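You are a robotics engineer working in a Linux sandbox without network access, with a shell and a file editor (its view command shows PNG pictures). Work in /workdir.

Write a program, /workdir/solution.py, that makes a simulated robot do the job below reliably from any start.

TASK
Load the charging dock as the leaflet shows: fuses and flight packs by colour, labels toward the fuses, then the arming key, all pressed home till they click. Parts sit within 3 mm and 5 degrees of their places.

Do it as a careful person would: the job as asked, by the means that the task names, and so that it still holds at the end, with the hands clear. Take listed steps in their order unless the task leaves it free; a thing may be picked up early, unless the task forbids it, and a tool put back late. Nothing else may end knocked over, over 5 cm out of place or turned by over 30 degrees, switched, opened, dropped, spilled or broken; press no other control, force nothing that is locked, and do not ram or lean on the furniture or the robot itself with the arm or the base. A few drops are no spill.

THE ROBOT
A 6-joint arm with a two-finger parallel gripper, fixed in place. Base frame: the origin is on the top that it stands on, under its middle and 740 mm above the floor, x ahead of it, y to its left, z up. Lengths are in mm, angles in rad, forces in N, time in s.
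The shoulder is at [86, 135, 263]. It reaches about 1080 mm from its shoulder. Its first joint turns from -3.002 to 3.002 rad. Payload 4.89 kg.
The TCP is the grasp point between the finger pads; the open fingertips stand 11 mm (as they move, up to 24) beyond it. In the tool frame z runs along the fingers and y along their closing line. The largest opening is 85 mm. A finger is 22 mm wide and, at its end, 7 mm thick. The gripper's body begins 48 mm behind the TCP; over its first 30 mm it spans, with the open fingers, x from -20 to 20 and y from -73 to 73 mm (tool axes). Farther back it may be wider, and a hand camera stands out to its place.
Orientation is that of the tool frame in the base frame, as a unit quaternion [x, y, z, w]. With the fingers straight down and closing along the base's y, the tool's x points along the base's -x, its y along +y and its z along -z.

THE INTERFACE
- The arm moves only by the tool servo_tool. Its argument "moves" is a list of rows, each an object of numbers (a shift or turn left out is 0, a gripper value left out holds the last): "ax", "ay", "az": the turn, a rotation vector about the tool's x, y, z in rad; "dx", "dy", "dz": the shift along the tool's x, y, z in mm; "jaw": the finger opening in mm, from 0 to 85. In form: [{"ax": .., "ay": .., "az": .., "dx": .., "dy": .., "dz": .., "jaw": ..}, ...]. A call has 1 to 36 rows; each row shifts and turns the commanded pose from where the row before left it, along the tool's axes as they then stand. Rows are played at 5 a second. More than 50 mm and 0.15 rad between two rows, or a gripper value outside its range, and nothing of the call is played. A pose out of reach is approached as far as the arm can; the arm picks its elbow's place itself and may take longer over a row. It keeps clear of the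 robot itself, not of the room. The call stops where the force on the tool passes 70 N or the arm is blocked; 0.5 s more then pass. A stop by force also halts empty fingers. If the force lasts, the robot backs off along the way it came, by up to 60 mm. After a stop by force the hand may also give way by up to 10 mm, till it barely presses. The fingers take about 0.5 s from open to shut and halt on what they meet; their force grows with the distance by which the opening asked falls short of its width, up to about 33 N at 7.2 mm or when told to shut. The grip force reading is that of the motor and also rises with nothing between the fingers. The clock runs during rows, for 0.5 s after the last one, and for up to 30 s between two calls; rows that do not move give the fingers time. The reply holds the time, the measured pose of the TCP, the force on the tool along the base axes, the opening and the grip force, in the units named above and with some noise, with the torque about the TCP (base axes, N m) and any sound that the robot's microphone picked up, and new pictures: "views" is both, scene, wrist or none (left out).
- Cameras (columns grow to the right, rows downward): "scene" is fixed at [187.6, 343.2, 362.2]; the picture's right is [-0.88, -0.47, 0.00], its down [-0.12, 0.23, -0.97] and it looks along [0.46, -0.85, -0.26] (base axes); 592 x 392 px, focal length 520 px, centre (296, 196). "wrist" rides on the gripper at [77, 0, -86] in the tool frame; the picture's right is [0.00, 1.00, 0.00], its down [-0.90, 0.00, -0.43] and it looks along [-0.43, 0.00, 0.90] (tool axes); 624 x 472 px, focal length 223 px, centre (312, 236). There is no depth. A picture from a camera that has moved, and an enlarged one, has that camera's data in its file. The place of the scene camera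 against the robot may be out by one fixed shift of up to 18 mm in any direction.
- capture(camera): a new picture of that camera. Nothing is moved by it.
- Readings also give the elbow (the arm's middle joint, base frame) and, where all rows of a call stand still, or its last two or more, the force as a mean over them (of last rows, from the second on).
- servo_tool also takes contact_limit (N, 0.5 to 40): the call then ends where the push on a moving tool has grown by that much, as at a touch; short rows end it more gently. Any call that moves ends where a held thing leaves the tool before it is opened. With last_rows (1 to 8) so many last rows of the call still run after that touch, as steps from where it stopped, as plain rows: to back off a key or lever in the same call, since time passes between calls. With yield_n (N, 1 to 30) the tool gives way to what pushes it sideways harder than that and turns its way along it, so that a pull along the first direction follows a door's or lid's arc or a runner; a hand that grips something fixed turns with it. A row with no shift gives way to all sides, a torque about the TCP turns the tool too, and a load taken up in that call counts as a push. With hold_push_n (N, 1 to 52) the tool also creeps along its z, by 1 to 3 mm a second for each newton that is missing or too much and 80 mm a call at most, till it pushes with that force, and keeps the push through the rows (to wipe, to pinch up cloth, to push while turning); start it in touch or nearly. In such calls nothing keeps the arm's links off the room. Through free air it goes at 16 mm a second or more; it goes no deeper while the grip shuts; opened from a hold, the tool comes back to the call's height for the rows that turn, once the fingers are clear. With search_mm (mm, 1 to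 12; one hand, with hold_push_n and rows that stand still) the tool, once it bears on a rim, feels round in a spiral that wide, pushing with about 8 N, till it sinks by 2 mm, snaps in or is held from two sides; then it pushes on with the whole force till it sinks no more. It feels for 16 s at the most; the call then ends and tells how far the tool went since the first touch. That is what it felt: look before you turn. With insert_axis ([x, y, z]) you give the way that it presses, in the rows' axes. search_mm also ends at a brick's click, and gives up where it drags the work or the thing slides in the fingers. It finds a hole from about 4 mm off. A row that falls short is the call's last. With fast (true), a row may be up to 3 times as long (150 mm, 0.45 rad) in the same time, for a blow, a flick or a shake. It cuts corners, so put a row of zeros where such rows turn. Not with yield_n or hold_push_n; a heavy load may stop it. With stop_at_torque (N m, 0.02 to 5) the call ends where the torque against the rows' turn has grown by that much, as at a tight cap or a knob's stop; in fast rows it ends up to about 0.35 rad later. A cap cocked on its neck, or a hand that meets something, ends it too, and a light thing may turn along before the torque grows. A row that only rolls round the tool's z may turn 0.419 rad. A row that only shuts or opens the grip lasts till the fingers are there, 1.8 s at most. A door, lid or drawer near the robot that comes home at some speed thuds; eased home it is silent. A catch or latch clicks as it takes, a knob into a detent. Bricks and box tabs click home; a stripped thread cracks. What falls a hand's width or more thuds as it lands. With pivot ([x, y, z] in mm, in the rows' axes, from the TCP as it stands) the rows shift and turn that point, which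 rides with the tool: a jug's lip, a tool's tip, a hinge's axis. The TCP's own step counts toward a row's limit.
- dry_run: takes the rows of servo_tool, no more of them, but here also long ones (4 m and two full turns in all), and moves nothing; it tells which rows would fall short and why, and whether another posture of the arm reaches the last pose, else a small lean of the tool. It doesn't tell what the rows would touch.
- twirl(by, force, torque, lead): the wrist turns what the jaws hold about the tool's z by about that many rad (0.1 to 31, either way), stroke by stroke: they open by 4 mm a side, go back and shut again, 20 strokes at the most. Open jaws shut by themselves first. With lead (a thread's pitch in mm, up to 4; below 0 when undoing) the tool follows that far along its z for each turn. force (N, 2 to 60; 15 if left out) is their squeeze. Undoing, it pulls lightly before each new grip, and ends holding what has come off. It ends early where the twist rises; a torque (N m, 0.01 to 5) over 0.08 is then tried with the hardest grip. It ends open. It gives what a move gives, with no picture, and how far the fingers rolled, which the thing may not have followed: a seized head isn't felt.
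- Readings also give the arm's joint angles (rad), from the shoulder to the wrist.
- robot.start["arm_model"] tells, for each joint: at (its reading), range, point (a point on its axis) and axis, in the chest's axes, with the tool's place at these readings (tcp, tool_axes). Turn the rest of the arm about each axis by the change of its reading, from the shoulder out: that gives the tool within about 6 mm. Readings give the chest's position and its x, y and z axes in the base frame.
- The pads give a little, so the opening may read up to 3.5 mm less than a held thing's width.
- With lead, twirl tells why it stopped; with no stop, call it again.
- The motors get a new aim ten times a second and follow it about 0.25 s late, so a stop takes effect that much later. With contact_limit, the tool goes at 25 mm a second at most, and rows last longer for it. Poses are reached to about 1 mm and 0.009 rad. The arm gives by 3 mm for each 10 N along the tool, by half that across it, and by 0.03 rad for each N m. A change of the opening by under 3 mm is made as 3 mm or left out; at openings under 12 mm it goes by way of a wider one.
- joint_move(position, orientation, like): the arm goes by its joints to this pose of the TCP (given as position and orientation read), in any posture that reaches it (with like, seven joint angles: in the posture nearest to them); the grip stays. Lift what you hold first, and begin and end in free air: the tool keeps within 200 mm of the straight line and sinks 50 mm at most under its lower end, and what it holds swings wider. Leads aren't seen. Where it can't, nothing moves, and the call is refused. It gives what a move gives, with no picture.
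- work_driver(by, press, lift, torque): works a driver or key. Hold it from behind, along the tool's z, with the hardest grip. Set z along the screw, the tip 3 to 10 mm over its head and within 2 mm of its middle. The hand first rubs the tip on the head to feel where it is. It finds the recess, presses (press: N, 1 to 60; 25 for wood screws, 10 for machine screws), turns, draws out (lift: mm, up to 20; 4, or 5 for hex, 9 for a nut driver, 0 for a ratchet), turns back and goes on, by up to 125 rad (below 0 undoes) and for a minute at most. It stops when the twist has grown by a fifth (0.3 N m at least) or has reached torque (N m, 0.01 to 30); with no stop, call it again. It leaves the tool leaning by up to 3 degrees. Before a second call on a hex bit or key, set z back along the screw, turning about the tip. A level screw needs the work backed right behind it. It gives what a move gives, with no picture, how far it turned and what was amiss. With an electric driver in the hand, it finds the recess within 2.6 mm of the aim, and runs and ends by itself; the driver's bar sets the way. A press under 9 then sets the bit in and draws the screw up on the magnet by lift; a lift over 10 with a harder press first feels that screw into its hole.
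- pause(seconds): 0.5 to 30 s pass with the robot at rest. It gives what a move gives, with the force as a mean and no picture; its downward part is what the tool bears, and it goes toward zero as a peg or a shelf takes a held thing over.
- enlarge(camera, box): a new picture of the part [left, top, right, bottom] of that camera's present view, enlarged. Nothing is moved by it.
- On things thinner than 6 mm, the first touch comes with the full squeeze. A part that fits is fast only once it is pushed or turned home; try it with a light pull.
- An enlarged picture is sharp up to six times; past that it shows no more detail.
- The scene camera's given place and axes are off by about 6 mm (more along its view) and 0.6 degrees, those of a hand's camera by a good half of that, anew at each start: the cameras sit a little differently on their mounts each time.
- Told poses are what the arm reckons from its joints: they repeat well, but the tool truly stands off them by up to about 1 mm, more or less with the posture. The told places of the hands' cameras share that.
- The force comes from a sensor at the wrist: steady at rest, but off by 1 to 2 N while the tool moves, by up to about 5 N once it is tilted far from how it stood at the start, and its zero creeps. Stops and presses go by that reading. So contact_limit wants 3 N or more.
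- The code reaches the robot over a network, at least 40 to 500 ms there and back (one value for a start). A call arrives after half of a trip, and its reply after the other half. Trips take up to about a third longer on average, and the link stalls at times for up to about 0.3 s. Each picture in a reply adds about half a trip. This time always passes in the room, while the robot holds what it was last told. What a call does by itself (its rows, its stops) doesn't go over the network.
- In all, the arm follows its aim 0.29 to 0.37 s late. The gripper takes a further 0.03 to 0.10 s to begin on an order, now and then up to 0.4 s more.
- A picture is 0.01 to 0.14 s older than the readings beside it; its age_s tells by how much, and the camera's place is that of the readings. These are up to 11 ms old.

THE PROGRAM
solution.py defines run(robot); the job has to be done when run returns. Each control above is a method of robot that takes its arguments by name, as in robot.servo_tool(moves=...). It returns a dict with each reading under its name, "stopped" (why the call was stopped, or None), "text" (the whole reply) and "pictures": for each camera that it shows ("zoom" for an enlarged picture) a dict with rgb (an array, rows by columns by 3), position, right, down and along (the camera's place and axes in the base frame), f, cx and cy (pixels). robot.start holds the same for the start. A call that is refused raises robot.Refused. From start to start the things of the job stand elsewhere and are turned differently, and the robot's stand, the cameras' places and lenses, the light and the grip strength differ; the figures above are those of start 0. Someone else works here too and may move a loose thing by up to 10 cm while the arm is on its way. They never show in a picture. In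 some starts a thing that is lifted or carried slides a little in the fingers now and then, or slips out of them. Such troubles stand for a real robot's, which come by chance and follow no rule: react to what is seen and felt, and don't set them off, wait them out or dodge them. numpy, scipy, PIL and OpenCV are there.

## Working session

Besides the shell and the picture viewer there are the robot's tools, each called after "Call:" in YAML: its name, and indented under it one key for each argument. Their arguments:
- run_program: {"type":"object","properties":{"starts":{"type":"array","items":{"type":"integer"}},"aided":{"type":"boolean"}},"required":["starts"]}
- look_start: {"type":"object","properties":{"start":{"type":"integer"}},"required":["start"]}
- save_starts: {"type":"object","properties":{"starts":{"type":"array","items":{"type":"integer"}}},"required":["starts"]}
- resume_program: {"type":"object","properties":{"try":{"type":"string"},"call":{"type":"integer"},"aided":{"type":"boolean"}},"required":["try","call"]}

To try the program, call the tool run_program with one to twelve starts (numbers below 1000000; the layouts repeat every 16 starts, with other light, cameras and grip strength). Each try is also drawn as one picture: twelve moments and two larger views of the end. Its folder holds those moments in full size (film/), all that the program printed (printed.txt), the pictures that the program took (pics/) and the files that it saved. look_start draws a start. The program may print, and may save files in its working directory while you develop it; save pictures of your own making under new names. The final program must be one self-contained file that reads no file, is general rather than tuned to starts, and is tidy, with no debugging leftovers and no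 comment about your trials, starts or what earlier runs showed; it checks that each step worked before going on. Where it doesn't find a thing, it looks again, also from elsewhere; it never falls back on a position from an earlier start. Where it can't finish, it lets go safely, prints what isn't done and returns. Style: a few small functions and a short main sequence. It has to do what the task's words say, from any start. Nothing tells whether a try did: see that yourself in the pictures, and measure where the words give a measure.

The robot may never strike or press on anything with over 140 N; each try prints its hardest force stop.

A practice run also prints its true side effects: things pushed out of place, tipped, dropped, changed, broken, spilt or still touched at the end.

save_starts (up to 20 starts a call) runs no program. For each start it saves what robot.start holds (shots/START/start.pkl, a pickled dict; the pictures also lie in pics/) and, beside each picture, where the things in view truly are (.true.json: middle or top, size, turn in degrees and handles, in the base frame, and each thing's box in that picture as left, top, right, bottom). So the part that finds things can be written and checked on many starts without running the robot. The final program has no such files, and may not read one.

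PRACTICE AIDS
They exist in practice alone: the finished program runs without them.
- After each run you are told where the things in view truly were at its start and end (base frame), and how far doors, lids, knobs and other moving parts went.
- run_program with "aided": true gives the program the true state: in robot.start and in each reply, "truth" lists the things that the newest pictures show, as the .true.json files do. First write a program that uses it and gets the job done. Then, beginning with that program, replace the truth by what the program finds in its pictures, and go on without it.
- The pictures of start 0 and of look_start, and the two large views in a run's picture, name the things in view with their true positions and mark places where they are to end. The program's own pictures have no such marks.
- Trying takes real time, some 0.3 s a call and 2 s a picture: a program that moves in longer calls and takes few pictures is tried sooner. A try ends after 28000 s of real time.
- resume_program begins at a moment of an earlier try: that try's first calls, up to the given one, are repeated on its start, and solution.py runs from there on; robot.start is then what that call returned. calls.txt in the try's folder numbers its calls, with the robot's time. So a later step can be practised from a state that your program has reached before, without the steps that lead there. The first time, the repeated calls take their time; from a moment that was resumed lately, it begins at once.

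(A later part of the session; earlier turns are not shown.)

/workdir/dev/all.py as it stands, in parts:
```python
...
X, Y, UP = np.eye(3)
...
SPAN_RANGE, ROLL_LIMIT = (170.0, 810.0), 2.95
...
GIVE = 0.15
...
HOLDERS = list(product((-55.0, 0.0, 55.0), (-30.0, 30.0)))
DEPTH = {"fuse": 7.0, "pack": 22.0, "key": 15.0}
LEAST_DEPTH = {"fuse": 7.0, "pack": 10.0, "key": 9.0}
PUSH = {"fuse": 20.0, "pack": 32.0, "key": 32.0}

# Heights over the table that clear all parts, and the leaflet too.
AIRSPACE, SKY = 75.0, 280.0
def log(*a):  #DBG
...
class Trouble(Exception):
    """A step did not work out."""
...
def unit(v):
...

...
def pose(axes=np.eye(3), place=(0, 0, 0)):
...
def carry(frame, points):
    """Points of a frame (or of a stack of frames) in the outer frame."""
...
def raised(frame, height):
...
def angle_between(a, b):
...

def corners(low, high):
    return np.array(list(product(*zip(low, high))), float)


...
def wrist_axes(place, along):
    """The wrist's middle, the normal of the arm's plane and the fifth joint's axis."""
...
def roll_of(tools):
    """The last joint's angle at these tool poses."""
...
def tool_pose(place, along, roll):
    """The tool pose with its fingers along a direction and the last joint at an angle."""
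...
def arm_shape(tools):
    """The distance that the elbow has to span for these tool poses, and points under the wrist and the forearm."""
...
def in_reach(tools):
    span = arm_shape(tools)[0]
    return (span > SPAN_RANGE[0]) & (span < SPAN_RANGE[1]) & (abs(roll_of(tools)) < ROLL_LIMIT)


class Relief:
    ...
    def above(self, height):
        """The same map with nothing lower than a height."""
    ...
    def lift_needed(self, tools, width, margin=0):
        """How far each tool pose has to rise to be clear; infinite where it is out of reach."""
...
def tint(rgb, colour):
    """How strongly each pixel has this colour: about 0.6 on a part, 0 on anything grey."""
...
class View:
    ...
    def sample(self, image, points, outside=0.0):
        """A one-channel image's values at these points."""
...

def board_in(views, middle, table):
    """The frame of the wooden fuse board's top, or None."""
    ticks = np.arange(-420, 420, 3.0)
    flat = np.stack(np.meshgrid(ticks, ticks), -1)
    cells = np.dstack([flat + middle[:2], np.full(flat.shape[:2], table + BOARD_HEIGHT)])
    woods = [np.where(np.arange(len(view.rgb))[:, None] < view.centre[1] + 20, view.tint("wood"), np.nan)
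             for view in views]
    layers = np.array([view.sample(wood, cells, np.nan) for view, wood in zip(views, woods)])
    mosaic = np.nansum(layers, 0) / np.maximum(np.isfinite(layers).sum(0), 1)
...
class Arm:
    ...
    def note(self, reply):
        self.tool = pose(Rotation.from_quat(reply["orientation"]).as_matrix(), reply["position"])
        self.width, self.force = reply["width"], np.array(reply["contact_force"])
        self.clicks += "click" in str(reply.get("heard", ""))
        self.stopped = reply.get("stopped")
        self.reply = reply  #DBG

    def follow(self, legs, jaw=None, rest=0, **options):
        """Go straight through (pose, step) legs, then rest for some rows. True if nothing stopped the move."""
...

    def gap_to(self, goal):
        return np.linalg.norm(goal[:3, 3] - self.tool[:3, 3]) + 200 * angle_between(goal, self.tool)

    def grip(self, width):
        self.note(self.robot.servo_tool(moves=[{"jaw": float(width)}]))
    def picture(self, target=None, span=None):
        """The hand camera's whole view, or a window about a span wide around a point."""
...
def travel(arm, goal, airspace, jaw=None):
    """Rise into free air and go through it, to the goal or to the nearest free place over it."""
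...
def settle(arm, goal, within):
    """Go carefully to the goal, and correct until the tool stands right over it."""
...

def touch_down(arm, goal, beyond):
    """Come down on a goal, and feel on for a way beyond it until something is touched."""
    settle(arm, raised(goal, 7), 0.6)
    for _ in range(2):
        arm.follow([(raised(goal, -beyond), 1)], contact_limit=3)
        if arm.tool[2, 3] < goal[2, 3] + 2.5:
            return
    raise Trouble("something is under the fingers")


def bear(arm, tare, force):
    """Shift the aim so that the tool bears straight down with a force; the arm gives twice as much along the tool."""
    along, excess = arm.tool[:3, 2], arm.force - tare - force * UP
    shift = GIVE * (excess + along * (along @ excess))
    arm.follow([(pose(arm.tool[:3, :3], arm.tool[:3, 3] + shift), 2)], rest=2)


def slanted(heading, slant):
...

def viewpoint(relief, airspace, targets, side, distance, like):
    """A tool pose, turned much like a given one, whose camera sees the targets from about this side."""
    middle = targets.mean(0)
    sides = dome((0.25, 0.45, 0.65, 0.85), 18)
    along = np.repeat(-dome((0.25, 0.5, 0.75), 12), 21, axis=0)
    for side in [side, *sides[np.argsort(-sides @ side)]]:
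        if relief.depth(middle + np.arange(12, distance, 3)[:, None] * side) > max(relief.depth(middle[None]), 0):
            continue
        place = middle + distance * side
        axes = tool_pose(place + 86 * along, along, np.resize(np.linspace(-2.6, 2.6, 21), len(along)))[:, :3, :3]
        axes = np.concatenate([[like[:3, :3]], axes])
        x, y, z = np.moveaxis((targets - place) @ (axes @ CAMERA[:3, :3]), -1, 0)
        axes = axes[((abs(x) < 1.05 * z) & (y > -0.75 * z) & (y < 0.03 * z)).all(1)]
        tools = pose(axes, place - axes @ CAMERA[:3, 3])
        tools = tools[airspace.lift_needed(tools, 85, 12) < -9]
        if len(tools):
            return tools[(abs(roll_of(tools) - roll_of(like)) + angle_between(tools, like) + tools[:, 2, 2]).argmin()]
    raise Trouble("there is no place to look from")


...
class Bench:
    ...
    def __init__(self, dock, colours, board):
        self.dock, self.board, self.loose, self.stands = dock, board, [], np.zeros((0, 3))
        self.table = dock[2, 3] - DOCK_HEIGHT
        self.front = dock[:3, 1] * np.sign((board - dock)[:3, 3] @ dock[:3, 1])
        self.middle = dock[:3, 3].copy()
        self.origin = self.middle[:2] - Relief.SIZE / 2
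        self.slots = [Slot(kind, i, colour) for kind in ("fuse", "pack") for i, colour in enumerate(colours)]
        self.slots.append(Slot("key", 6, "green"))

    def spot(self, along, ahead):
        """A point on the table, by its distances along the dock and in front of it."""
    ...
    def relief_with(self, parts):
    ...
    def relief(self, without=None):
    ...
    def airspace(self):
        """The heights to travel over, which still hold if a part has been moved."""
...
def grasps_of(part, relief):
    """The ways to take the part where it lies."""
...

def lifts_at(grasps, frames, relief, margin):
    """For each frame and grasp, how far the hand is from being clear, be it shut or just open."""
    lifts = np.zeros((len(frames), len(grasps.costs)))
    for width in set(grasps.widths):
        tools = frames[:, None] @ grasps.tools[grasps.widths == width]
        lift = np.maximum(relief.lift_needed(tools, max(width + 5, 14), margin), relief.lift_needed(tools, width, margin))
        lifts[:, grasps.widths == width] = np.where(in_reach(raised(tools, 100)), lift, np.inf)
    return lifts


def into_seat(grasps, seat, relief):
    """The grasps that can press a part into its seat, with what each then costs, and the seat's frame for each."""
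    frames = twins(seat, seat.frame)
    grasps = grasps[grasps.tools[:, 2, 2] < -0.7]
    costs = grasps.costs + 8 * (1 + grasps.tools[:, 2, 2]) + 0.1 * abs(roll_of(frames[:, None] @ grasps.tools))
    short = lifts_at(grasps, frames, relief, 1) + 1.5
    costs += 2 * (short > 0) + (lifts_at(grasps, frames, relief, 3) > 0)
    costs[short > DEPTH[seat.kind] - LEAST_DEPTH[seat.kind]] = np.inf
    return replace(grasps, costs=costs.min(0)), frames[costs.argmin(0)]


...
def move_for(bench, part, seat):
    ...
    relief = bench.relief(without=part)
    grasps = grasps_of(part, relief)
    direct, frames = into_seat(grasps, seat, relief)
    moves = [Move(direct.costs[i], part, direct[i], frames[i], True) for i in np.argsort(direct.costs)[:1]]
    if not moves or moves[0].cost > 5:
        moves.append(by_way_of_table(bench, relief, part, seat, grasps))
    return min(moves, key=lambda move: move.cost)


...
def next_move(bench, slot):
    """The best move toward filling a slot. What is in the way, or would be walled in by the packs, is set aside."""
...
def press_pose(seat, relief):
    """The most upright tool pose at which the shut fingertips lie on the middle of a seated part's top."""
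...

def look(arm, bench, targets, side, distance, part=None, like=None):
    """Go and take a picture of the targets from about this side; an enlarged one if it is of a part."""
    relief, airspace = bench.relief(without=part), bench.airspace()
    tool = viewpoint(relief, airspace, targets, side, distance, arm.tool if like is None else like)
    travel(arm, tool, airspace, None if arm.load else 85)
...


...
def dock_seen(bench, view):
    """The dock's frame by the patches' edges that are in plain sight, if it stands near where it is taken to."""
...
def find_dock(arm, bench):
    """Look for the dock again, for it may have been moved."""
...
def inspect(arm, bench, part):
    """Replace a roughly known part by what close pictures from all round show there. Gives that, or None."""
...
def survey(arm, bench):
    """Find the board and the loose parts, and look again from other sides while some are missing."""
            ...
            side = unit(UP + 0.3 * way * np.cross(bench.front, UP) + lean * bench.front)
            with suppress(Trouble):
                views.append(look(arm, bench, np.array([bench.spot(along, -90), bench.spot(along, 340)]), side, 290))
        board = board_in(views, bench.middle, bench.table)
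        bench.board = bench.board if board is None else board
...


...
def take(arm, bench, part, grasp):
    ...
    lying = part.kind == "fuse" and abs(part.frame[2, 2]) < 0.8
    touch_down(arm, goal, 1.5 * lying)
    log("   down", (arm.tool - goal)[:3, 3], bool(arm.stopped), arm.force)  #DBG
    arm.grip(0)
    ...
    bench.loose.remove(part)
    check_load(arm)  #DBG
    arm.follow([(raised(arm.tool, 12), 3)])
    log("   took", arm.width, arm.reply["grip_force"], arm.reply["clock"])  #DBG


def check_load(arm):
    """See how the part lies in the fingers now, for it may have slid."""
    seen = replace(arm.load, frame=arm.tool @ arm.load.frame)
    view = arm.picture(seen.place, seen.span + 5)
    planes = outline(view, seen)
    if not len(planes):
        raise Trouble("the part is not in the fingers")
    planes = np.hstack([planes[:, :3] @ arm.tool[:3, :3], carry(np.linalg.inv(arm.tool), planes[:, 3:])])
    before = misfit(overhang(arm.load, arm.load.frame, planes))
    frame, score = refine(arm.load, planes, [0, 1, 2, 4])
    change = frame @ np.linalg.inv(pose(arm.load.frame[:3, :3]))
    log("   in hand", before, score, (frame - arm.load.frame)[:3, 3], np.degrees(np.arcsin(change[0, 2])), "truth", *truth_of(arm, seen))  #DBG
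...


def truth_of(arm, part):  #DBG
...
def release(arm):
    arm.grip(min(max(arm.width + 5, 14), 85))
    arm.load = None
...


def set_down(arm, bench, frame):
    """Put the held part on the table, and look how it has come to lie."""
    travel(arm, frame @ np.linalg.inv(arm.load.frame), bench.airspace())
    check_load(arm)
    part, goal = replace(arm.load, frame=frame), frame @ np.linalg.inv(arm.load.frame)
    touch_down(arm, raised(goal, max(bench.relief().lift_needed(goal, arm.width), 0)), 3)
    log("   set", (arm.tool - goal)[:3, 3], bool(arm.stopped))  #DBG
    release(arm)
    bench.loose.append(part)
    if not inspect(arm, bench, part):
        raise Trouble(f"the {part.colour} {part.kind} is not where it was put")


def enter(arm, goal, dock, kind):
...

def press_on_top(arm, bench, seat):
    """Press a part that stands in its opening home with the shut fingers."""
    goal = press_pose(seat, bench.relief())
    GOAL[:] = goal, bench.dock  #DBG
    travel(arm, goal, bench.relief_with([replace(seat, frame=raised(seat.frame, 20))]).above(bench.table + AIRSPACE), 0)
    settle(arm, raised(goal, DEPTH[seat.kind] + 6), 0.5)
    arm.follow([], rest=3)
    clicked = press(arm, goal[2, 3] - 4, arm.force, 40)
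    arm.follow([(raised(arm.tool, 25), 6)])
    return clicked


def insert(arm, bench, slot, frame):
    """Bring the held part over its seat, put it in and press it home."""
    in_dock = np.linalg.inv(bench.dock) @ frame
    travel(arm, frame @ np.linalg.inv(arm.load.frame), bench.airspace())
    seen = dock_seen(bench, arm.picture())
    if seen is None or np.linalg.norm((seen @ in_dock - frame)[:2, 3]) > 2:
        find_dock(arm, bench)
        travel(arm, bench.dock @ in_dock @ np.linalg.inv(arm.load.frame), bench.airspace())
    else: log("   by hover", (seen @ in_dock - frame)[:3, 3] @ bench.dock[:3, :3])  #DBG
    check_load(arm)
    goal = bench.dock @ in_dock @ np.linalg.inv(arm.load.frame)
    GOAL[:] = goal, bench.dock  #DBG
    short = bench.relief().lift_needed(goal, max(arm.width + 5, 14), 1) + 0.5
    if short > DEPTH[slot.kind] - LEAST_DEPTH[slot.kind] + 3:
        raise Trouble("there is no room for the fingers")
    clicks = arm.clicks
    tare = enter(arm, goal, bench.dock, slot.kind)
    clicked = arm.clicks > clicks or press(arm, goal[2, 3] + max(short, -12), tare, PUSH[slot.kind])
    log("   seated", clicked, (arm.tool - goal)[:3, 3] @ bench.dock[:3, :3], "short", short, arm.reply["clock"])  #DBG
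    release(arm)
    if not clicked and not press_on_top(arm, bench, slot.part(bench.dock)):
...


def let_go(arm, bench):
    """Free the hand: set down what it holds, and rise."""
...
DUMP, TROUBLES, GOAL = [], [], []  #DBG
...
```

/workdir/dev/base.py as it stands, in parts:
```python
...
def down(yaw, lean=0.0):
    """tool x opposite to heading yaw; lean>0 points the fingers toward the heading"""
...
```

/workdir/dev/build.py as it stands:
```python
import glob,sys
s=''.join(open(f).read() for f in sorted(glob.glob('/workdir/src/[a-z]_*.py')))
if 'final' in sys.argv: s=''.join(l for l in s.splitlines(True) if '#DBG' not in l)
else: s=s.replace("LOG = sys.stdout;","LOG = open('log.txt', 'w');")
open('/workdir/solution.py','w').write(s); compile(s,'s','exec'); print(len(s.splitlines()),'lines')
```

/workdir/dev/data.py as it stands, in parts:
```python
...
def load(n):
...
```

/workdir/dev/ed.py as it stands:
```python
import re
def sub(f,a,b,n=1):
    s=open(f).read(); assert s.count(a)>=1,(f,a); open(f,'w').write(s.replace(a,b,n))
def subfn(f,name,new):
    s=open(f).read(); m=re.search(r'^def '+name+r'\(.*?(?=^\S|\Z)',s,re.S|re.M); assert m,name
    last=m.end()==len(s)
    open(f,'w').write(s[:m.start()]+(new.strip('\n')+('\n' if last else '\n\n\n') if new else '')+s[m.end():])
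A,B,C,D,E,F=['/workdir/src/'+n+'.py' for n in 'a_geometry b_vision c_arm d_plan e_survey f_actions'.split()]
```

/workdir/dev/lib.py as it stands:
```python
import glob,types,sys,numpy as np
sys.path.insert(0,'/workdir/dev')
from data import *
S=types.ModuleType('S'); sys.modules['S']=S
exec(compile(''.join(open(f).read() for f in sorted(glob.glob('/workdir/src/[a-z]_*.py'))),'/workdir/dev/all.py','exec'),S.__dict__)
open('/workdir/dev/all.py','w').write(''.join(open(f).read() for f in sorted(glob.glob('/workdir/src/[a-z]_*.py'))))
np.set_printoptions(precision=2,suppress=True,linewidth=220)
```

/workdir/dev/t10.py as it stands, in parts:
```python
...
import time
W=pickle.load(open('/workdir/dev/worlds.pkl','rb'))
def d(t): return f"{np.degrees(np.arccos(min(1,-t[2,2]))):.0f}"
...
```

```bash
cd /workdir && grep -h heard runs/015_start*/log.txt | awk '{print $2,$3,$4}' | sort | uniq -c; grep -h STOP runs/015_start*/log.txt | cut -c1-170; cat > /tmp/e1.py <<'E'
import sys; sys.path.insert(0,'/workdir/dev')
from ed import *
sub(A,'''DEPTH = {"fuse": 7.0, "pack": 22.0, "key": 15.0}
LEAST_DEPTH = {"fuse": 7.0, "pack": 10.0, "key": 9.0}
PUSH = {"fuse": 20.0, "pack": 32.0, "key": 32.0}
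''','''DEPTH = {"fuse": 7.0, "pack": 13.7, "key": 14.0}
LEAST_DEPTH = {"fuse": 7.0, "pack": 10.0, "key": 10.0}
FULL_PUSH = 28.0
''')
sub(A,'''    span = arm_shape(tools)[0]
    return (span > SPAN_RANGE[0]) & (span < SPAN_RANGE[1]) & (abs(roll_of(tools)) < ROLL_LIMIT)
''','''    """Whether the arm can take these tool poses, without folding the hand in toward its own forearm."""
    span, along = arm_shape(tools)[0], tools[..., :3, 2]
    fold = -(along * wrist_axes(tools[..., :3, 3], along)[1]).sum(-1)
    return ((span > SPAN_RANGE[0]) & (span < SPAN_RANGE[1]) & (abs(roll_of(tools)) < ROLL_LIMIT) &
            (fold < np.where(span < 320, 0.45, 0.76)))
''')
sub(C,'''self.clicks += "click" in str(reply.get("heard", ""))''','''self.clicks += any(sound in str(reply.get("heard")) for sound in ("click", "snap"))''')
subfn(C,'bear','''
def bear(arm, tare, force):
    """Shift the aim so that the tool bears straight down with a force; the arm gives most along the tool."""
    along, excess = arm.tool[:3, 2], arm.force - tare - force * UP
    shift = GIVE * (excess + 3 * along * (along @ excess))
    arm.follow([(pose(arm.tool[:3, :3], arm.tool[:3, 3] + shift), 3)], rest=2)
''')
sub(C,'''def touch_down(arm, goal, beyond):
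    """Come down on a goal, and feel on for a way beyond it until something is touched."""
    settle(arm, raised(goal, 7), 0.6)
    for _ in range(2):
        arm.follow([(raised(goal, -beyond), 1)], contact_limit=3)
        if arm.tool[2, 3] < goal[2, 3] + 2.5:
            return
    raise Trouble("something is under the fingers")
''','''def touch_down(arm, goal, beyond, height=7):
    """Come down on a goal, and feel on for a way beyond it until something is touched. True if it got there."""
    settle(arm, raised(goal, height), 0.6)
    for _ in range(2):
        arm.follow([(raised(goal, -beyond), 1)], contact_limit=3)
        if arm.tool[2, 3] < goal[2, 3] + 2.5:
            return True
    return False
''')
sub(B,'''def board_in(views''','''def slide_of(view, part, closing):
    """How far the far edge of a held part is seen beyond where its pose has it, in mm."""
    across = unit(np.cross(closing, part.place - view.place))
    body = carry(part.frame, corners(-part.half, part.half))
    body -= np.outer((body - part.place) @ closing, closing)
    edge, steps = body[(unit(body - view.place) @ across).argmax()], np.arange(-8, 8.1, 0.2)
    strip = np.linspace(-0.7, 0.7, 9)[:, None] * closing * (abs(closing @ part.frame[:3, :3]) @ part.half)
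    points = edge + steps[:, None, None] * across + strip
    rgb = np.median(np.stack([view.sample(view.rgb[..., i], points) for i in range(3)], -1), 1)
    inner, outer = tint(rgb[:-4], part.colour), tint(rgb[4:], part.colour)
    jump = np.linalg.norm(np.log((rgb[4:] + 20) / (rgb[:-4] + 20)), axis=1)
    score = np.clip(5 * inner - 0.25, 0, 1) * (np.minimum(jump, 0.5) + np.clip(inner - outer, -0.3, 0.3))
    return steps[2:-2][(score * (1 - 0.04 * abs(steps[2:-2]))).argmax()]


def board_in(views''')
sub(D,'''self.dock, self.board, self.loose, self.stands = dock, board, [], np.zeros((0, 3))''','''self.dock, self.board, self.loose, self.stands, self.failed = dock, board, [], np.zeros((0, 3)), []''')
sub(D,'''    grasps = grasps_of(part, relief)
    direct, frames''','''    grasps = grasps_of(part, relief)
    for tool in bench.failed:
        grasps.costs += 2 * (distance(part.frame @ grasps.tools, tool) < 40)
    direct, frames''')
sub(A,'''def corners(low''','''def distance(a, b):
    """How far apart two poses are, with a hundredth of a rad counted as 2 mm."""
    return np.linalg.norm((a - b)[..., :3, 3], axis=-1) + 200 * angle_between(a, b)


def corners(low''')
s=open(C).read()
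s=s.replace('''    def gap_to(self, goal):
        return np.linalg.norm(goal[:3, 3] - self.tool[:3, 3]) + 200 * angle_between(goal, self.tool)

''','')
import re
s=re.sub(r'arm\.gap_to\((\w+)\)',r'distance(arm.tool, \1)',s)
s=s.replace('def viewpoint(relief, airspace, targets, side, distance, like)','def viewpoint(relief, airspace, targets, side, reach, like)').replace('np.arange(12, distance, 3)','np.arange(12, reach, 3)').replace('middle + distance * side','middle + reach * side')
open(C,'w').write(s)
sub(E,'def look(arm, bench, targets, side, distance,','def look(arm, bench, targets, side, reach,')
sub(E,'targets, side, distance, arm.tool','targets, side, reach, arm.tool')
sub(F,'''    touch_down(arm, goal, 1.5 * lying)
''','''    if not touch_down(arm, goal, 1.5 * lying):
        raise Trouble("something is under the fingers")
''')
sub(F,'''    check_load(arm)  #DBG
''','')
subfn(F,'check_load','''
def check_load(arm):
    """See that the part has not slid in the fingers."""
    seen = replace(arm.load, frame=arm.tool @ arm.load.frame)
    view = arm.picture(seen.place, seen.span + 5)
    slide = slide_of(view, seen, arm.tool[:3, 1])
    log("   in hand", slide, "truth", *truth_of(arm, seen))  #DBG
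    DUMP.append(dict(kind=seen.kind, colour=seen.colour, load=arm.load.frame.copy(), tool=arm.tool, camera=view.frame, f=view.f, centre=view.centre, rgb=np.uint8(view.rgb.clip(0, 255)), truth=truth_of(arm, seen), width=arm.width, clock=arm.reply["clock"]))  #DBG
    if not -3.5 < slide < 2.5:
        raise Trouble(f"the {seen.colour} {seen.kind} slid in the fingers")
''')
subfn(F,'set_down','''
def set_down(arm, bench, frame):
    """Put the held part on the table, and look how it has come to lie."""
    part, goal = replace(arm.load, frame=frame), frame @ np.linalg.inv(arm.load.frame)
    travel(arm, goal, bench.airspace())
    with suppress(Trouble): check_load(arm)  #DBG
    touch_down(arm, raised(goal, max(bench.relief().lift_needed(goal, arm.width), 0)), 4, 14)
    log("   set", (arm.tool - goal)[:3, 3], bool(arm.stopped))  #DBG
    release(arm)
    bench.loose.append(part)
    if not inspect(arm, bench, part):
        raise Trouble(f"the {part.colour} {part.kind} is not where it was put")
''')
subfn(F,'enter','')
subfn(F,'press','''
def press(arm, lowest, rim=np.inf):
    """Come down and push ever harder until a click, a height or the full force; then ease off. Gives the height reached.

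    It gives up early on something unyielding that is about as high as the rim."""
    arm.follow([], rest=3)
    tare, clicks = arm.force, arm.clicks
    arm.follow([(raised(arm.tool, lowest - arm.tool[2, 3]), 0.8)], contact_limit=3)
    touch = arm.tool[2, 3]
    for _ in range(16):
        height, force = arm.tool[2, 3], max(arm.force[2] - tare[2], 0)
        log("      press", (arm.tool - GOAL[0])[:3, 3] @ GOAL[1][:3, :3], (arm.force - tare) @ GOAL[1][:3, :3])  #DBG
        touch = height if force < 5 else touch
        stuck = force > 11 and height > max(touch - 1.3, rim - 3)
        if arm.clicks > clicks or height < lowest + 0.5 or force > FULL_PUSH or stuck:
            break
        bear(arm, tare, force + 5)
    for _ in range(3):
        if arm.force[2] - tare[2] > 4:
            bear(arm, tare, 1)
            log("      ease", (arm.tool - GOAL[0])[:3, 3] @ GOAL[1][:3, :3], (arm.force - tare) @ GOAL[1][:3, :3])  #DBG
    return height


def push_in(arm, goal, dock, kind, lowest):
    """Press the held part in at the goal, or else at places close around it. True if it clicked."""
    clicks, rim = arm.clicks, goal[2, 3] + DEPTH[kind]
    for x, y in ((0, 0), (0, 1), (0, -1), (1, 0), (-1, 0), (0, 2), (0, -2)):
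        aim = pose(goal[:3, :3], goal[:3, 3] + 1.4 * dock[:3, :2] @ (x, y))
        settle(arm, raised(aim, DEPTH[kind] + 4), 0.3)
        log("   probe", x, y)  #DBG
        if press(arm, lowest, rim) < rim - LEAST_DEPTH[kind] + 3 or arm.clicks > clicks:
            return arm.clicks > clicks
        arm.follow([(raised(arm.tool, rim + 5 - arm.tool[2, 3]), 3)])
    raise Trouble(f"the {kind} did not go into its opening")
''')
subfn(F,'press_on_top','''
def press_on_top(arm, bench, seat):
    """Press on a part that stands in its opening with the shut fingers. True if it clicks or is right down."""
    goal, clicks = press_pose(seat, bench.relief()), arm.clicks
    GOAL[:] = goal, bench.dock  #DBG
    log("   on top")  #DBG
    travel(arm, goal, bench.relief_with([replace(seat, frame=raised(seat.frame, 20))]).above(bench.table + AIRSPACE), 0)
    settle(arm, raised(goal, DEPTH[seat.kind] + 4), 0.5)
    height = press(arm, goal[2, 3] - 5) - goal[2, 3]
    arm.follow([(raised(arm.tool, 25), 6)])
    return arm.clicks > clicks or -4 < height < 0.5
''')
subfn(F,'insert','''
def insert(arm, bench, slot, frame):
    """Bring the held part over its seat, press it in and let go. True if it clicked."""
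    in_dock = np.linalg.inv(bench.dock) @ frame @ np.linalg.inv(arm.load.frame)
    travel(arm, bench.dock @ in_dock, bench.airspace())
    seen = dock_seen(bench, arm.picture())
    if seen is None or np.linalg.norm((seen @ np.linalg.inv(bench.dock) @ frame - frame)[:2, 3]) > 2:
        find_dock(arm, bench)
        travel(arm, bench.dock @ in_dock, bench.airspace())
    check_load(arm)
    goal = bench.dock @ in_dock
    GOAL[:] = goal, bench.dock  #DBG
    short = bench.relief().lift_needed(goal, max(arm.width + 5, 14), 1)
    if short > DEPTH[slot.kind] - LEAST_DEPTH[slot.kind] + 2:
        raise Trouble("there is no room for the fingers")
    clicked = push_in(arm, goal, bench.dock, slot.kind, goal[2, 3] + max(short - 3, -5))
    log("   seated", clicked, (arm.tool - goal)[:3, 3] @ bench.dock[:3, :3], "short", short, arm.reply["clock"])  #DBG
    release(arm)
    return clicked
''')
subfn(F,'fill','''
def put_in(arm, bench, slot):
    """Get a part into this slot, looking over the bench anew whenever a step has gone wrong. True if it clicked."""
    troubled = False
    for _ in range(12):
        try:
            if troubled:
                let_go(arm, bench)
                find_dock(arm, bench)
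                survey(arm, bench)
            troubled, move = False, next_move(bench, slot)
            log("call", arm.robot.n, slot, "<-", move.part.kind, move.part.place, "home" if move.home else move.frame[:3, 3], move.cost, move.grasp.widths, np.degrees(np.arccos(np.clip([-(move.part.frame @ move.grasp.tools)[2, 2], -(move.frame @ move.grasp.tools)[2, 2]], -1, 1))))  #DBG
            bench.failed.append(move.part.frame @ move.grasp.tools)
            take(arm, bench, move.part, move.grasp)
            bench.failed.pop()
            if move.home:
                return insert(arm, bench, slot, move.frame)
            set_down(arm, bench, move.frame)
        except Trouble as trouble:
            print(f"Trying again for {slot}: {trouble}.")
            log("TROUBLE", trouble, "call", arm.robot.n); TROUBLES.append(1)  #DBG
            if len(TROUBLES) > 7: raise  #DBG
            troubled = True
    raise Trouble(f"{slot} could not be put in")


def fill(arm, bench, slot):
    if not put_in(arm, bench, slot) and not any(press_on_top(arm, bench, slot.part(bench.dock)) for _ in range(2)):
        raise Trouble(f"{slot} did not click")
    slot.filled = True


def withdraw(arm, bench):
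    """End with the hand empty and high over the table."""
    if arm.load:
        with suppress(Trouble):
            let_go(arm, bench)
    with suppress(Trouble):
        travel(arm, tool_pose(bench.spot(0, 120) + 200 * UP, -UP, roll_of(arm.tool)), bench.airspace())
''')
sub(F,'''        with suppress(Trouble):
            travel(arm, raised(arm.tool, 60), bench.airspace())
''','''        withdraw(arm, bench)
''')
E
python3 /tmp/e1.py && python3 dev/build.py && cat dev/t10.py | head -60
```

```text
     24 snap servo_tool call
      STOP stopped in row 11: the held thing left the tool; the commanded pose is now the measured one call 314
      STOP stopped in row 4: the force on the tool passed its limit at 70 N (the readings are from after the stop); the commanded pose is now the measured one call 685
1461 lines
from lib import *
import time
W=pickle.load(open('/workdir/dev/worlds.pkl','rb'))
def d(t): return f"{np.degrees(np.arccos(min(1,-t[2,2]))):.0f}"
for n in map(int,sys.argv[1:]):
    dock,cols,board,parts=W[n]; B=S.Bench(dock,cols,board); B.loose=[S.Part(*p) for p in parts]; B.stands=np.array([p.place for p in B.loose]); out=''; t0=time.time()
    for slot in B.slots:
        for k in range(5):
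            try: m=S.next_move(B,slot)
            except S.Trouble as e: out+=f' !!{e}'; break
            g=m.grasp.tools
            out+=f' {m.part.kind[0]}{m.grasp.widths:.0f}/{m.grasp.openings:.0f}:{d(m.part.frame@g)}>{d(m.frame@g)}({m.cost:.1f})'+('' if m.home else '~')
            if m.home: B.loose.remove(m.part); slot.filled=True; break
            m.part.frame=m.frame if m.part.kind!='fuse' else min(S.twins(m.part,S.rests(m.part,m.frame[:3,3]*[1,1,0]+S.UP*B.table)),key=lambda f:S.angle_between(f,m.frame))
    print(n,round(time.time()-t0),out,flush=True)
```

```bash
cd /workdir/dev && (OMP_NUM_THREADS=1 python3 t10.py 16 17 18 19 20 21 22 23 > /tmp/a.txt 2>&1 & sleep 2; OMP_NUM_THREADS=1 python3 t10.py 24 25 26 27 28 29 30 31 > /tmp/b.txt 2>&1; wait); cat /tmp/a.txt /tmp/b.txt
```

```text
16 45  f19/27:10>10(9.2)~ f19/27:45>45(6.9) f19/27:0>23(11.8)~ f19/27:55>35(5.4) f19/27:0>0(8.0)~ f19/27:55>35(5.9) f19/27:0>0(1.4)~ p30/38:0>0(2.4)~ f19/27:20>4(10.3)~ f19/27:55>35(5.9) f19/23:0>0(8.5)~ f19/27:55>35(5.9) f19/27:10>10(7.9)~ f19/27:55>35(5.4) p30/38:0>0(2.4) p30/38:0>0(2.5) p30/38:0>0(2.5) p30/38:0>0(2.5) p30/38:0>0(2.6) p30/38:0>0(2.6) k21/29:0>0(2.5)
17 41  f19/27:0>0(8.5)~ f19/27:50>40(6.4) f5/14:0>0(1.3) f19/27:0>0(7.5)~ f19/27:60>30(5.3) f19/27:0>0(8.8)~ f19/27:50>40(6.4) f19/27:5>5(8.3)~ f19/27:55>35(5.4) f19/27:0>0(8.1)~ f19/27:55>35(5.9) p30/38:0>0(2.5) p30/38:0>0(2.5) p30/38:0>0(2.5) p30/38:0>0(2.6) p30/38:0>0(2.6) p30/38:5>5(2.7) k21/29:10>10(4.9)
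18 39  f19/27:0>0(8.1)~ f19/27:55>35(5.8) f19/27:55>35(6.8) f19/27:0>0(8.6)~ f19/27:55>35(5.8) f19/27:5>5(8.0)~ f19/27:55>35(5.8) f19/27:20>20(8.5)~ f19/27:55>35(5.8) f5/14:0>44(12.1)~ f19/27:45>45(6.8) p30/38:0>0(2.5) p30/38:0>0(2.5) p30/38:0>0(2.4) p30/38:0>0(2.6) p30/38:0>0(2.6) p30/38:0>0(2.5) k21/29:0>0(2.4)
19 47  f19/27:50>40(6.8) f19/27:15>15(8.2)~ f19/27:55>35(5.8) f19/27:7>5(2.4) f19/27:10>10(10.3)~ f19/27:55>35(5.8) f19/27:0>0(8.2)~ f19/27:55>35(5.8) f19/27:15>15(8.1)~ f19/27:55>35(5.8) p19/27:20>20(4.2) p15/23:20>20(5.0) !!no yellow pack can be taken p15/23:20>20(4.2) p19/27:25>25(5.8) !!no yellow pack can be taken k21/29:15>15(7.5)~ k10/18:25>25(5.0)
20 39  f5/14:0>0(1.3) f19/27:5>5(7.8)~ f19/27:60>30(5.3) f19/27:10>10(7.6)~ f19/27:60>30(5.2) f19/23:5>5(8.4)~ f19/27:60>30(5.3) f19/27:45>45(6.8) f19/23:10>10(9.2)~ f19/27:60>30(5.3) p30/38:0>0(2.5) p30/38:0>0(2.5) p30/38:0>0(2.5) p30/38:0>0(2.6) p30/38:0>0(2.6) p30/38:0>0(2.6) k21/29:0>0(2.5)
21 47  f19/27:15>5(9.4)~ f19/27:55>35(5.4) f19/27:0>23(8.9)~ f19/27:55>35(5.9) f19/27:10>10(8.7)~ f19/27:55>35(5.9) f19/27:30>30(9.0)~ f19/27:55>35(5.9) f19/27:20>20(8.5)~ f19/27:55>35(5.9) f5/14:5>44(14.0)~ f19/27:45>45(6.6) p30/38:0>0(2.4) p30/38:0>0(2.5) p30/38:0>0(2.4) p30/38:0>0(2.6) p30/38:0>0(2.4) p30/38:0>0(2.4) k21/29:0>0(2.5)
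22 41  f19/27:55>35(6.3) f19/27:45>45(6.3) f19/27:5>5(8.2)~ f19/27:55>35(5.8) f19/27:0>0(10.5)~ f19/27:50>40(6.4) f19/27:0>0(8.5)~ f19/27:50>40(6.5) f19/27:0>0(8.5)~ f19/27:50>40(6.4) p30/38:0>0(2.6) p30/38:0>0(2.4) p30/38:0>0(2.5) p30/38:0>0(2.6) p30/38:0>0(2.6) p30/38:0>0(2.6) k21/29:20>20(5.2)~ k21/29:0>0(2.4)
23 64  f19/27:10>10(10.3)~ f19/27:55>35(5.8) f19/27:0>0(7.9)~ f19/27:55>35(5.8) f19/27:15>7(9.2)~ f19/27:60>30(5.2) f19/27:25>25(8.4)~ f19/27:60>30(5.2) f19/27:30>7(9.2)~ f19/27:60>30(5.2) f19/23:5>5(9.7)~ f19/27:60>30(5.2) p19/27:10>10(3.7) p15/23:15>15(4.8) p30/38:0>0(2.4)~ !!no yellow pack can be taken p15/23:20>20(4.5) p19/27:25>25(6.0) !!no yellow pack can be taken k21/25:30>30(12.7)~ k10/18:45>45(8.9)
24 41  f19/27:50>40(6.0) f19/27:0>0(8.8)~ f19/27:45>45(6.6) f19/27:0>0(8.9)~ f19/27:45>45(6.6) f19/27:15>15(8.2)~ f19/27:55>35(5.8) f19/27:0>0(8.0)~ f19/27:60>30(5.3) f19/27:5>14(8.6)~ f19/27:60>30(5.3) p30/38:0>0(2.5) p30/38:0>0(2.4) p30/38:0>0(2.4) p30/38:0>0(2.5) p30/38:0>0(2.5) p30/38:0>0(2.5) k21/29:0>0(2.5)
25 39  f19/23:45>45(7.4) f19/27:20>20(2.9) f19/27:20>20(2.8) f19/27:10>10(10.2)~ f19/27:55>35(5.9) f19/27:10>10(10.2)~ f19/27:55>35(5.8) f19/27:0>0(7.8)~ f19/27:55>35(5.8) k21/29:15>15(2.0)~ p19/27:10>10(3.4) p30/38:25>25(3.8) p30/38:20>20(3.6) p30/38:15>15(3.0) p30/38:5>5(2.6) p30/38:0>0(2.6) k21/29:0>0(2.5)
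26 43  f19/27:0>0(8.0)~ f19/27:55>35(5.8) f19/27:0>0(8.0)~ f19/27:55>35(6.0) f19/27:0>0(7.9)~ f19/27:55>35(6.0) f19/27:0>0(10.1)~ f19/27:55>35(5.9) f19/27:0>0(9.6)~ f19/27:55>35(6.0) f19/27:15>15(9.4)~ f19/27:55>35(6.0) p30/38:5>5(2.5) p30/38:0>0(2.5) p30/38:0>0(2.5) p30/38:0>0(2.5) p30/38:0>0(2.5) p30/38:0>0(2.5) k21/29:10>10(3.2)
27 42  f19/27:25>25(9.1)~ f19/27:50>40(6.5) f19/27:0>23(9.4)~ f19/27:50>40(6.5) f19/27:5>5(8.6)~ f19/27:45>45(6.8) f19/27:10>25(13.4)~ f19/27:50>40(6.4) f19/27:5>5(8.2)~ f19/27:55>35(5.4) f19/27:5>18(8.4)~ f19/27:60>30(5.3) p30/38:0>0(2.6) p30/38:0>0(2.6) p30/38:0>0(2.5) p30/38:0>0(2.6) p30/38:0>0(2.6) p30/38:0>0(2.5) k21/29:5>5(4.4)
28 42  f19/27:5>28(8.9)~ f19/27:55>35(6.0) f5/14:0>0(1.4) f5/14:0>0(1.4) f19/27:0>0(8.1)~ f19/27:55>35(5.5) f19/27:0>0(9.9)~ f19/27:55>35(5.3) f19/27:0>0(8.0)~ f19/27:55>35(6.0) p30/38:0>0(2.4) p30/38:0>0(2.5) p30/38:0>0(2.5) p30/38:0>0(2.6) p30/38:0>0(2.5) p30/38:0>0(2.6) k21/29:0>0(2.5)
29 44  f19/27:55>35(5.2) f19/27:0>0(8.0)~ f19/27:55>35(5.8) f5/14:0>0(1.3) f19/27:0>0(8.4)~ f19/27:50>40(6.3) f19/27:0>0(8.0)~ f19/27:55>35(5.8) f19/27:0>0(8.5)~ f19/27:50>40(6.4) p30/38:0>0(2.6) p30/38:0>0(2.4) p30/38:0>0(2.6) p30/38:0>0(2.6) p30/38:0>0(2.6) p30/38:0>0(2.6) k21/29:0>0(2.5)
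30 55  f19/27:0>0(1.4) f19/27:15>15(8.3)~ f19/27:55>35(5.7) f19/27:0>23(8.8)~ f19/27:55>35(5.7) f19/27:5>18(8.9)~ f19/27:55>35(5.7) f19/27:15>15(8.9)~ f19/27:45>45(6.8) f19/27:0>0(10.4)~ f19/27:45>45(6.7) p19/27:10>10(3.5) p15/23:10>10(5.5) !!no yellow pack can be taken p15/23:15>15(3.7) p19/27:20>20(5.2) !!no yellow pack can be taken k10/18:20>20(4.6)
31 40  f19/27:45>45(6.7) f19/27:20>20(9.4)~ f19/27:45>45(6.6) f19/27:55>35(5.1) f19/23:20>20(11.3)~ f19/27:45>45(6.8) f19/27:5>5(8.9)~ f19/27:45>45(6.8) f19/23:0>0(9.4)~ f19/27:45>45(6.8) p30/38:10>10(2.8) p30/38:0>0(2.5) p30/38:0>0(2.4) p30/38:25>25(3.7) p30/38:40>40(5.8)~ p30/38:0>0(2.4) p30/38:0>0(2.5) k21/29:0>0(2.4)
```

```bash
cd /workdir && cat > /tmp/e2.py <<'E'
import sys; sys.path.insert(0,'/workdir/dev')
from ed import *
subfn(D,'lifts_at','''
def lifts_at(grasps, frames, relief, margin, play=4):
    """For each frame and grasp, how far the hand is from being clear, be it shut or just open."""
    lifts = np.zeros((len(frames), len(grasps.costs)))
    for width in set(grasps.widths):
        tools = frames[:, None] @ grasps.tools[grasps.widths == width]
        lift = np.maximum(*(relief.lift_needed(tools, opening, margin) for opening in (width, max(width + play, 14))))
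        lifts[:, grasps.widths == width] = np.where(in_reach(raised(tools, 100)), lift, np.inf)
    return lifts
''')
sub(D,'''    short = lifts_at(grasps, frames, relief, 1) + 1.5
    costs += 2 * (short > 0) + (lifts_at(grasps, frames, relief, 3) > 0)
    costs[short > DEPTH[seat.kind] - LEAST_DEPTH[seat.kind]] = np.inf
''','''    costs += 2 * (lifts_at(grasps, frames, relief, 1) > -1.5) + (lifts_at(grasps, frames, relief, 3) > 0)
    costs[lifts_at(grasps, frames, relief, 0, 2) + 1.5 > DEPTH[seat.kind] - LEAST_DEPTH[seat.kind]] = np.inf
''')
sub(F,'arm.grip(min(max(arm.width + 5, 14), 85))','arm.grip(min(max(arm.width + 4.5, 14), 85))')
sub(F,'short = bench.relief().lift_needed(goal, max(arm.width + 5, 14), 1)','short = bench.relief().lift_needed(goal, arm.width)')
E
python3 /tmp/e2.py; cd dev; python3 - <<'E'
import pickle
W=pickle.load(open('/workdir/dev/worlds.pkl','rb'))
for n in sorted(W): print(n%16, ''.join(c[0] for c in W[n][1]), W[n][0][:3,3].round(), end=' | ')
E
(OMP_NUM_THREADS=1 python3 t10.py 19 25 > /tmp/a.txt 2>&1 & sleep 2; OMP_NUM_THREADS=1 python3 t10.py 23 30 > /tmp/b.txt 2>&1; wait); echo; cat /tmp/a.txt /tmp/b.txt
```

```text
0 bryrby [ 464. -521.   36.] | 1 bryrby [ 557. -359.   35.] | 2 bryrby [ 682. -218.   36.] | 3 bryrby [1016. -187.  -26.] | 4 bryrby [ 821. -142.   36.] | 5 bryrby [728. -70.  35.] | 6 bryrby [ 780. -175.   36.] | 7 bryrby [1009. -202.  -24.] | 8 bryrby [ 719. -127.   35.] | 9 bryrby [1000. -129.  -25.] | 10 bryrby [788. -62.  36.] | 11 bryrby [ 528. -451.   35.] | 12 bryrby [ 298. -591.   36.] | 13 bryrby [ 693. -122.   36.] | 14 bryrby [ 987. -175.  -25.] | 15 bryrby [ 804. -202.   35.] | 
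19 64  f19/27:50>40(6.8) f19/27:15>15(8.2)~ f19/27:55>35(5.8) f19/27:7>5(2.4) f19/27:10>10(10.3)~ f19/27:55>35(5.8) f19/27:0>0(8.2)~ f19/27:55>35(5.8) f19/27:15>15(8.1)~ f19/27:55>35(5.8) p19/27:20>20(4.2) p15/23:20>20(5.0) p30/38:0>0(9.9)~ p23/31:20>20(7.2) p15/23:20>20(7.2) p19/27:20>20(5.5) !!no yellow pack can be taken k21/29:15>15(7.5)~ k10/18:25>25(5.0)
25 47  f19/23:45>45(7.4) f19/27:20>20(2.9) f19/27:20>20(2.8) f19/27:0>0(10.0)~ f19/27:55>35(5.8) f19/27:0>0(9.9)~ f19/27:55>35(5.8) f19/27:0>0(7.8)~ f19/27:55>35(5.8) k21/29:15>15(2.0)~ p19/27:10>10(3.4) p30/38:25>25(3.8) p30/38:20>20(3.6) p30/38:15>15(3.0) p30/38:5>5(2.6) p30/38:0>0(2.6) k21/29:0>0(2.5)
23 69  f19/27:30>7(10.2)~ f19/27:55>35(5.8) f19/27:0>0(7.9)~ f19/27:55>35(5.8) f19/27:15>15(9.1)~ f19/27:55>35(5.9) f19/27:25>25(8.4)~ f19/27:60>30(5.2) f19/27:0>0(9.4)~ f19/27:60>30(5.2) f19/23:5>5(9.7)~ f19/27:60>30(5.2) p19/27:10>10(3.7) p15/23:15>15(4.8) p23/31:20>20(7.0) p15/23:20>20(7.5) p30/38:0>0(8.7)~ p19/27:30>30(5.9) p23/31:35>35(9.2) k21/25:30>30(13.7)~ k10/18:45>45(9.9)
30 59  f19/27:0>0(1.4) f19/27:15>15(8.3)~ f19/27:55>35(5.7) f19/27:0>23(8.8)~ f19/27:55>35(5.7) f19/27:5>18(8.9)~ f19/27:55>35(5.7) f19/27:15>15(8.9)~ f19/27:45>45(6.8) f19/27:0>0(10.4)~ f19/27:45>45(6.7) p19/27:10>10(3.5) p15/23:10>10(4.5) p23/31:10>10(6.7) p15/23:15>15(6.7) p19/27:15>15(5.0) p23/31:20>20(10.9) k10/18:45>45(9.6)
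```

```bash
cd /workdir && sed -i 's/lifts_at(grasps, frames, relief, 0, 2)/lifts_at(grasps, frames, relief, 0, 0)/' src/d_plan.py && cd dev && (OMP_NUM_THREADS=1 python3 t10.py 19 > /tmp/a.txt 2>&1 & sleep 2; OMP_NUM_THREADS=1 python3 t10.py 23 > /tmp/b.txt 2>&1; wait); echo; cat /tmp/a.txt /tmp/b.txt | sed 's/.*f19[^ ]* p/p/'; cd ..; python3 dev/build.py
```

```text
p19/27:20>20(4.2) p15/23:20>20(5.0) p30/38:0>0(9.9)~ p23/31:20>20(7.2) p15/23:20>20(7.2) p19/27:20>20(5.5) p23/31:25>25(7.7) k21/29:15>15(12.2)~ k10/18:45>45(9.7)
p19/27:10>10(3.7) p15/23:15>15(4.8) p23/31:20>20(7.0) p15/23:20>20(7.5) p30/38:0>0(8.7)~ p19/27:30>30(5.9) p23/31:35>35(8.9) k21/25:30>30(13.7)~ k10/18:45>45(9.9)
1460 lines
```

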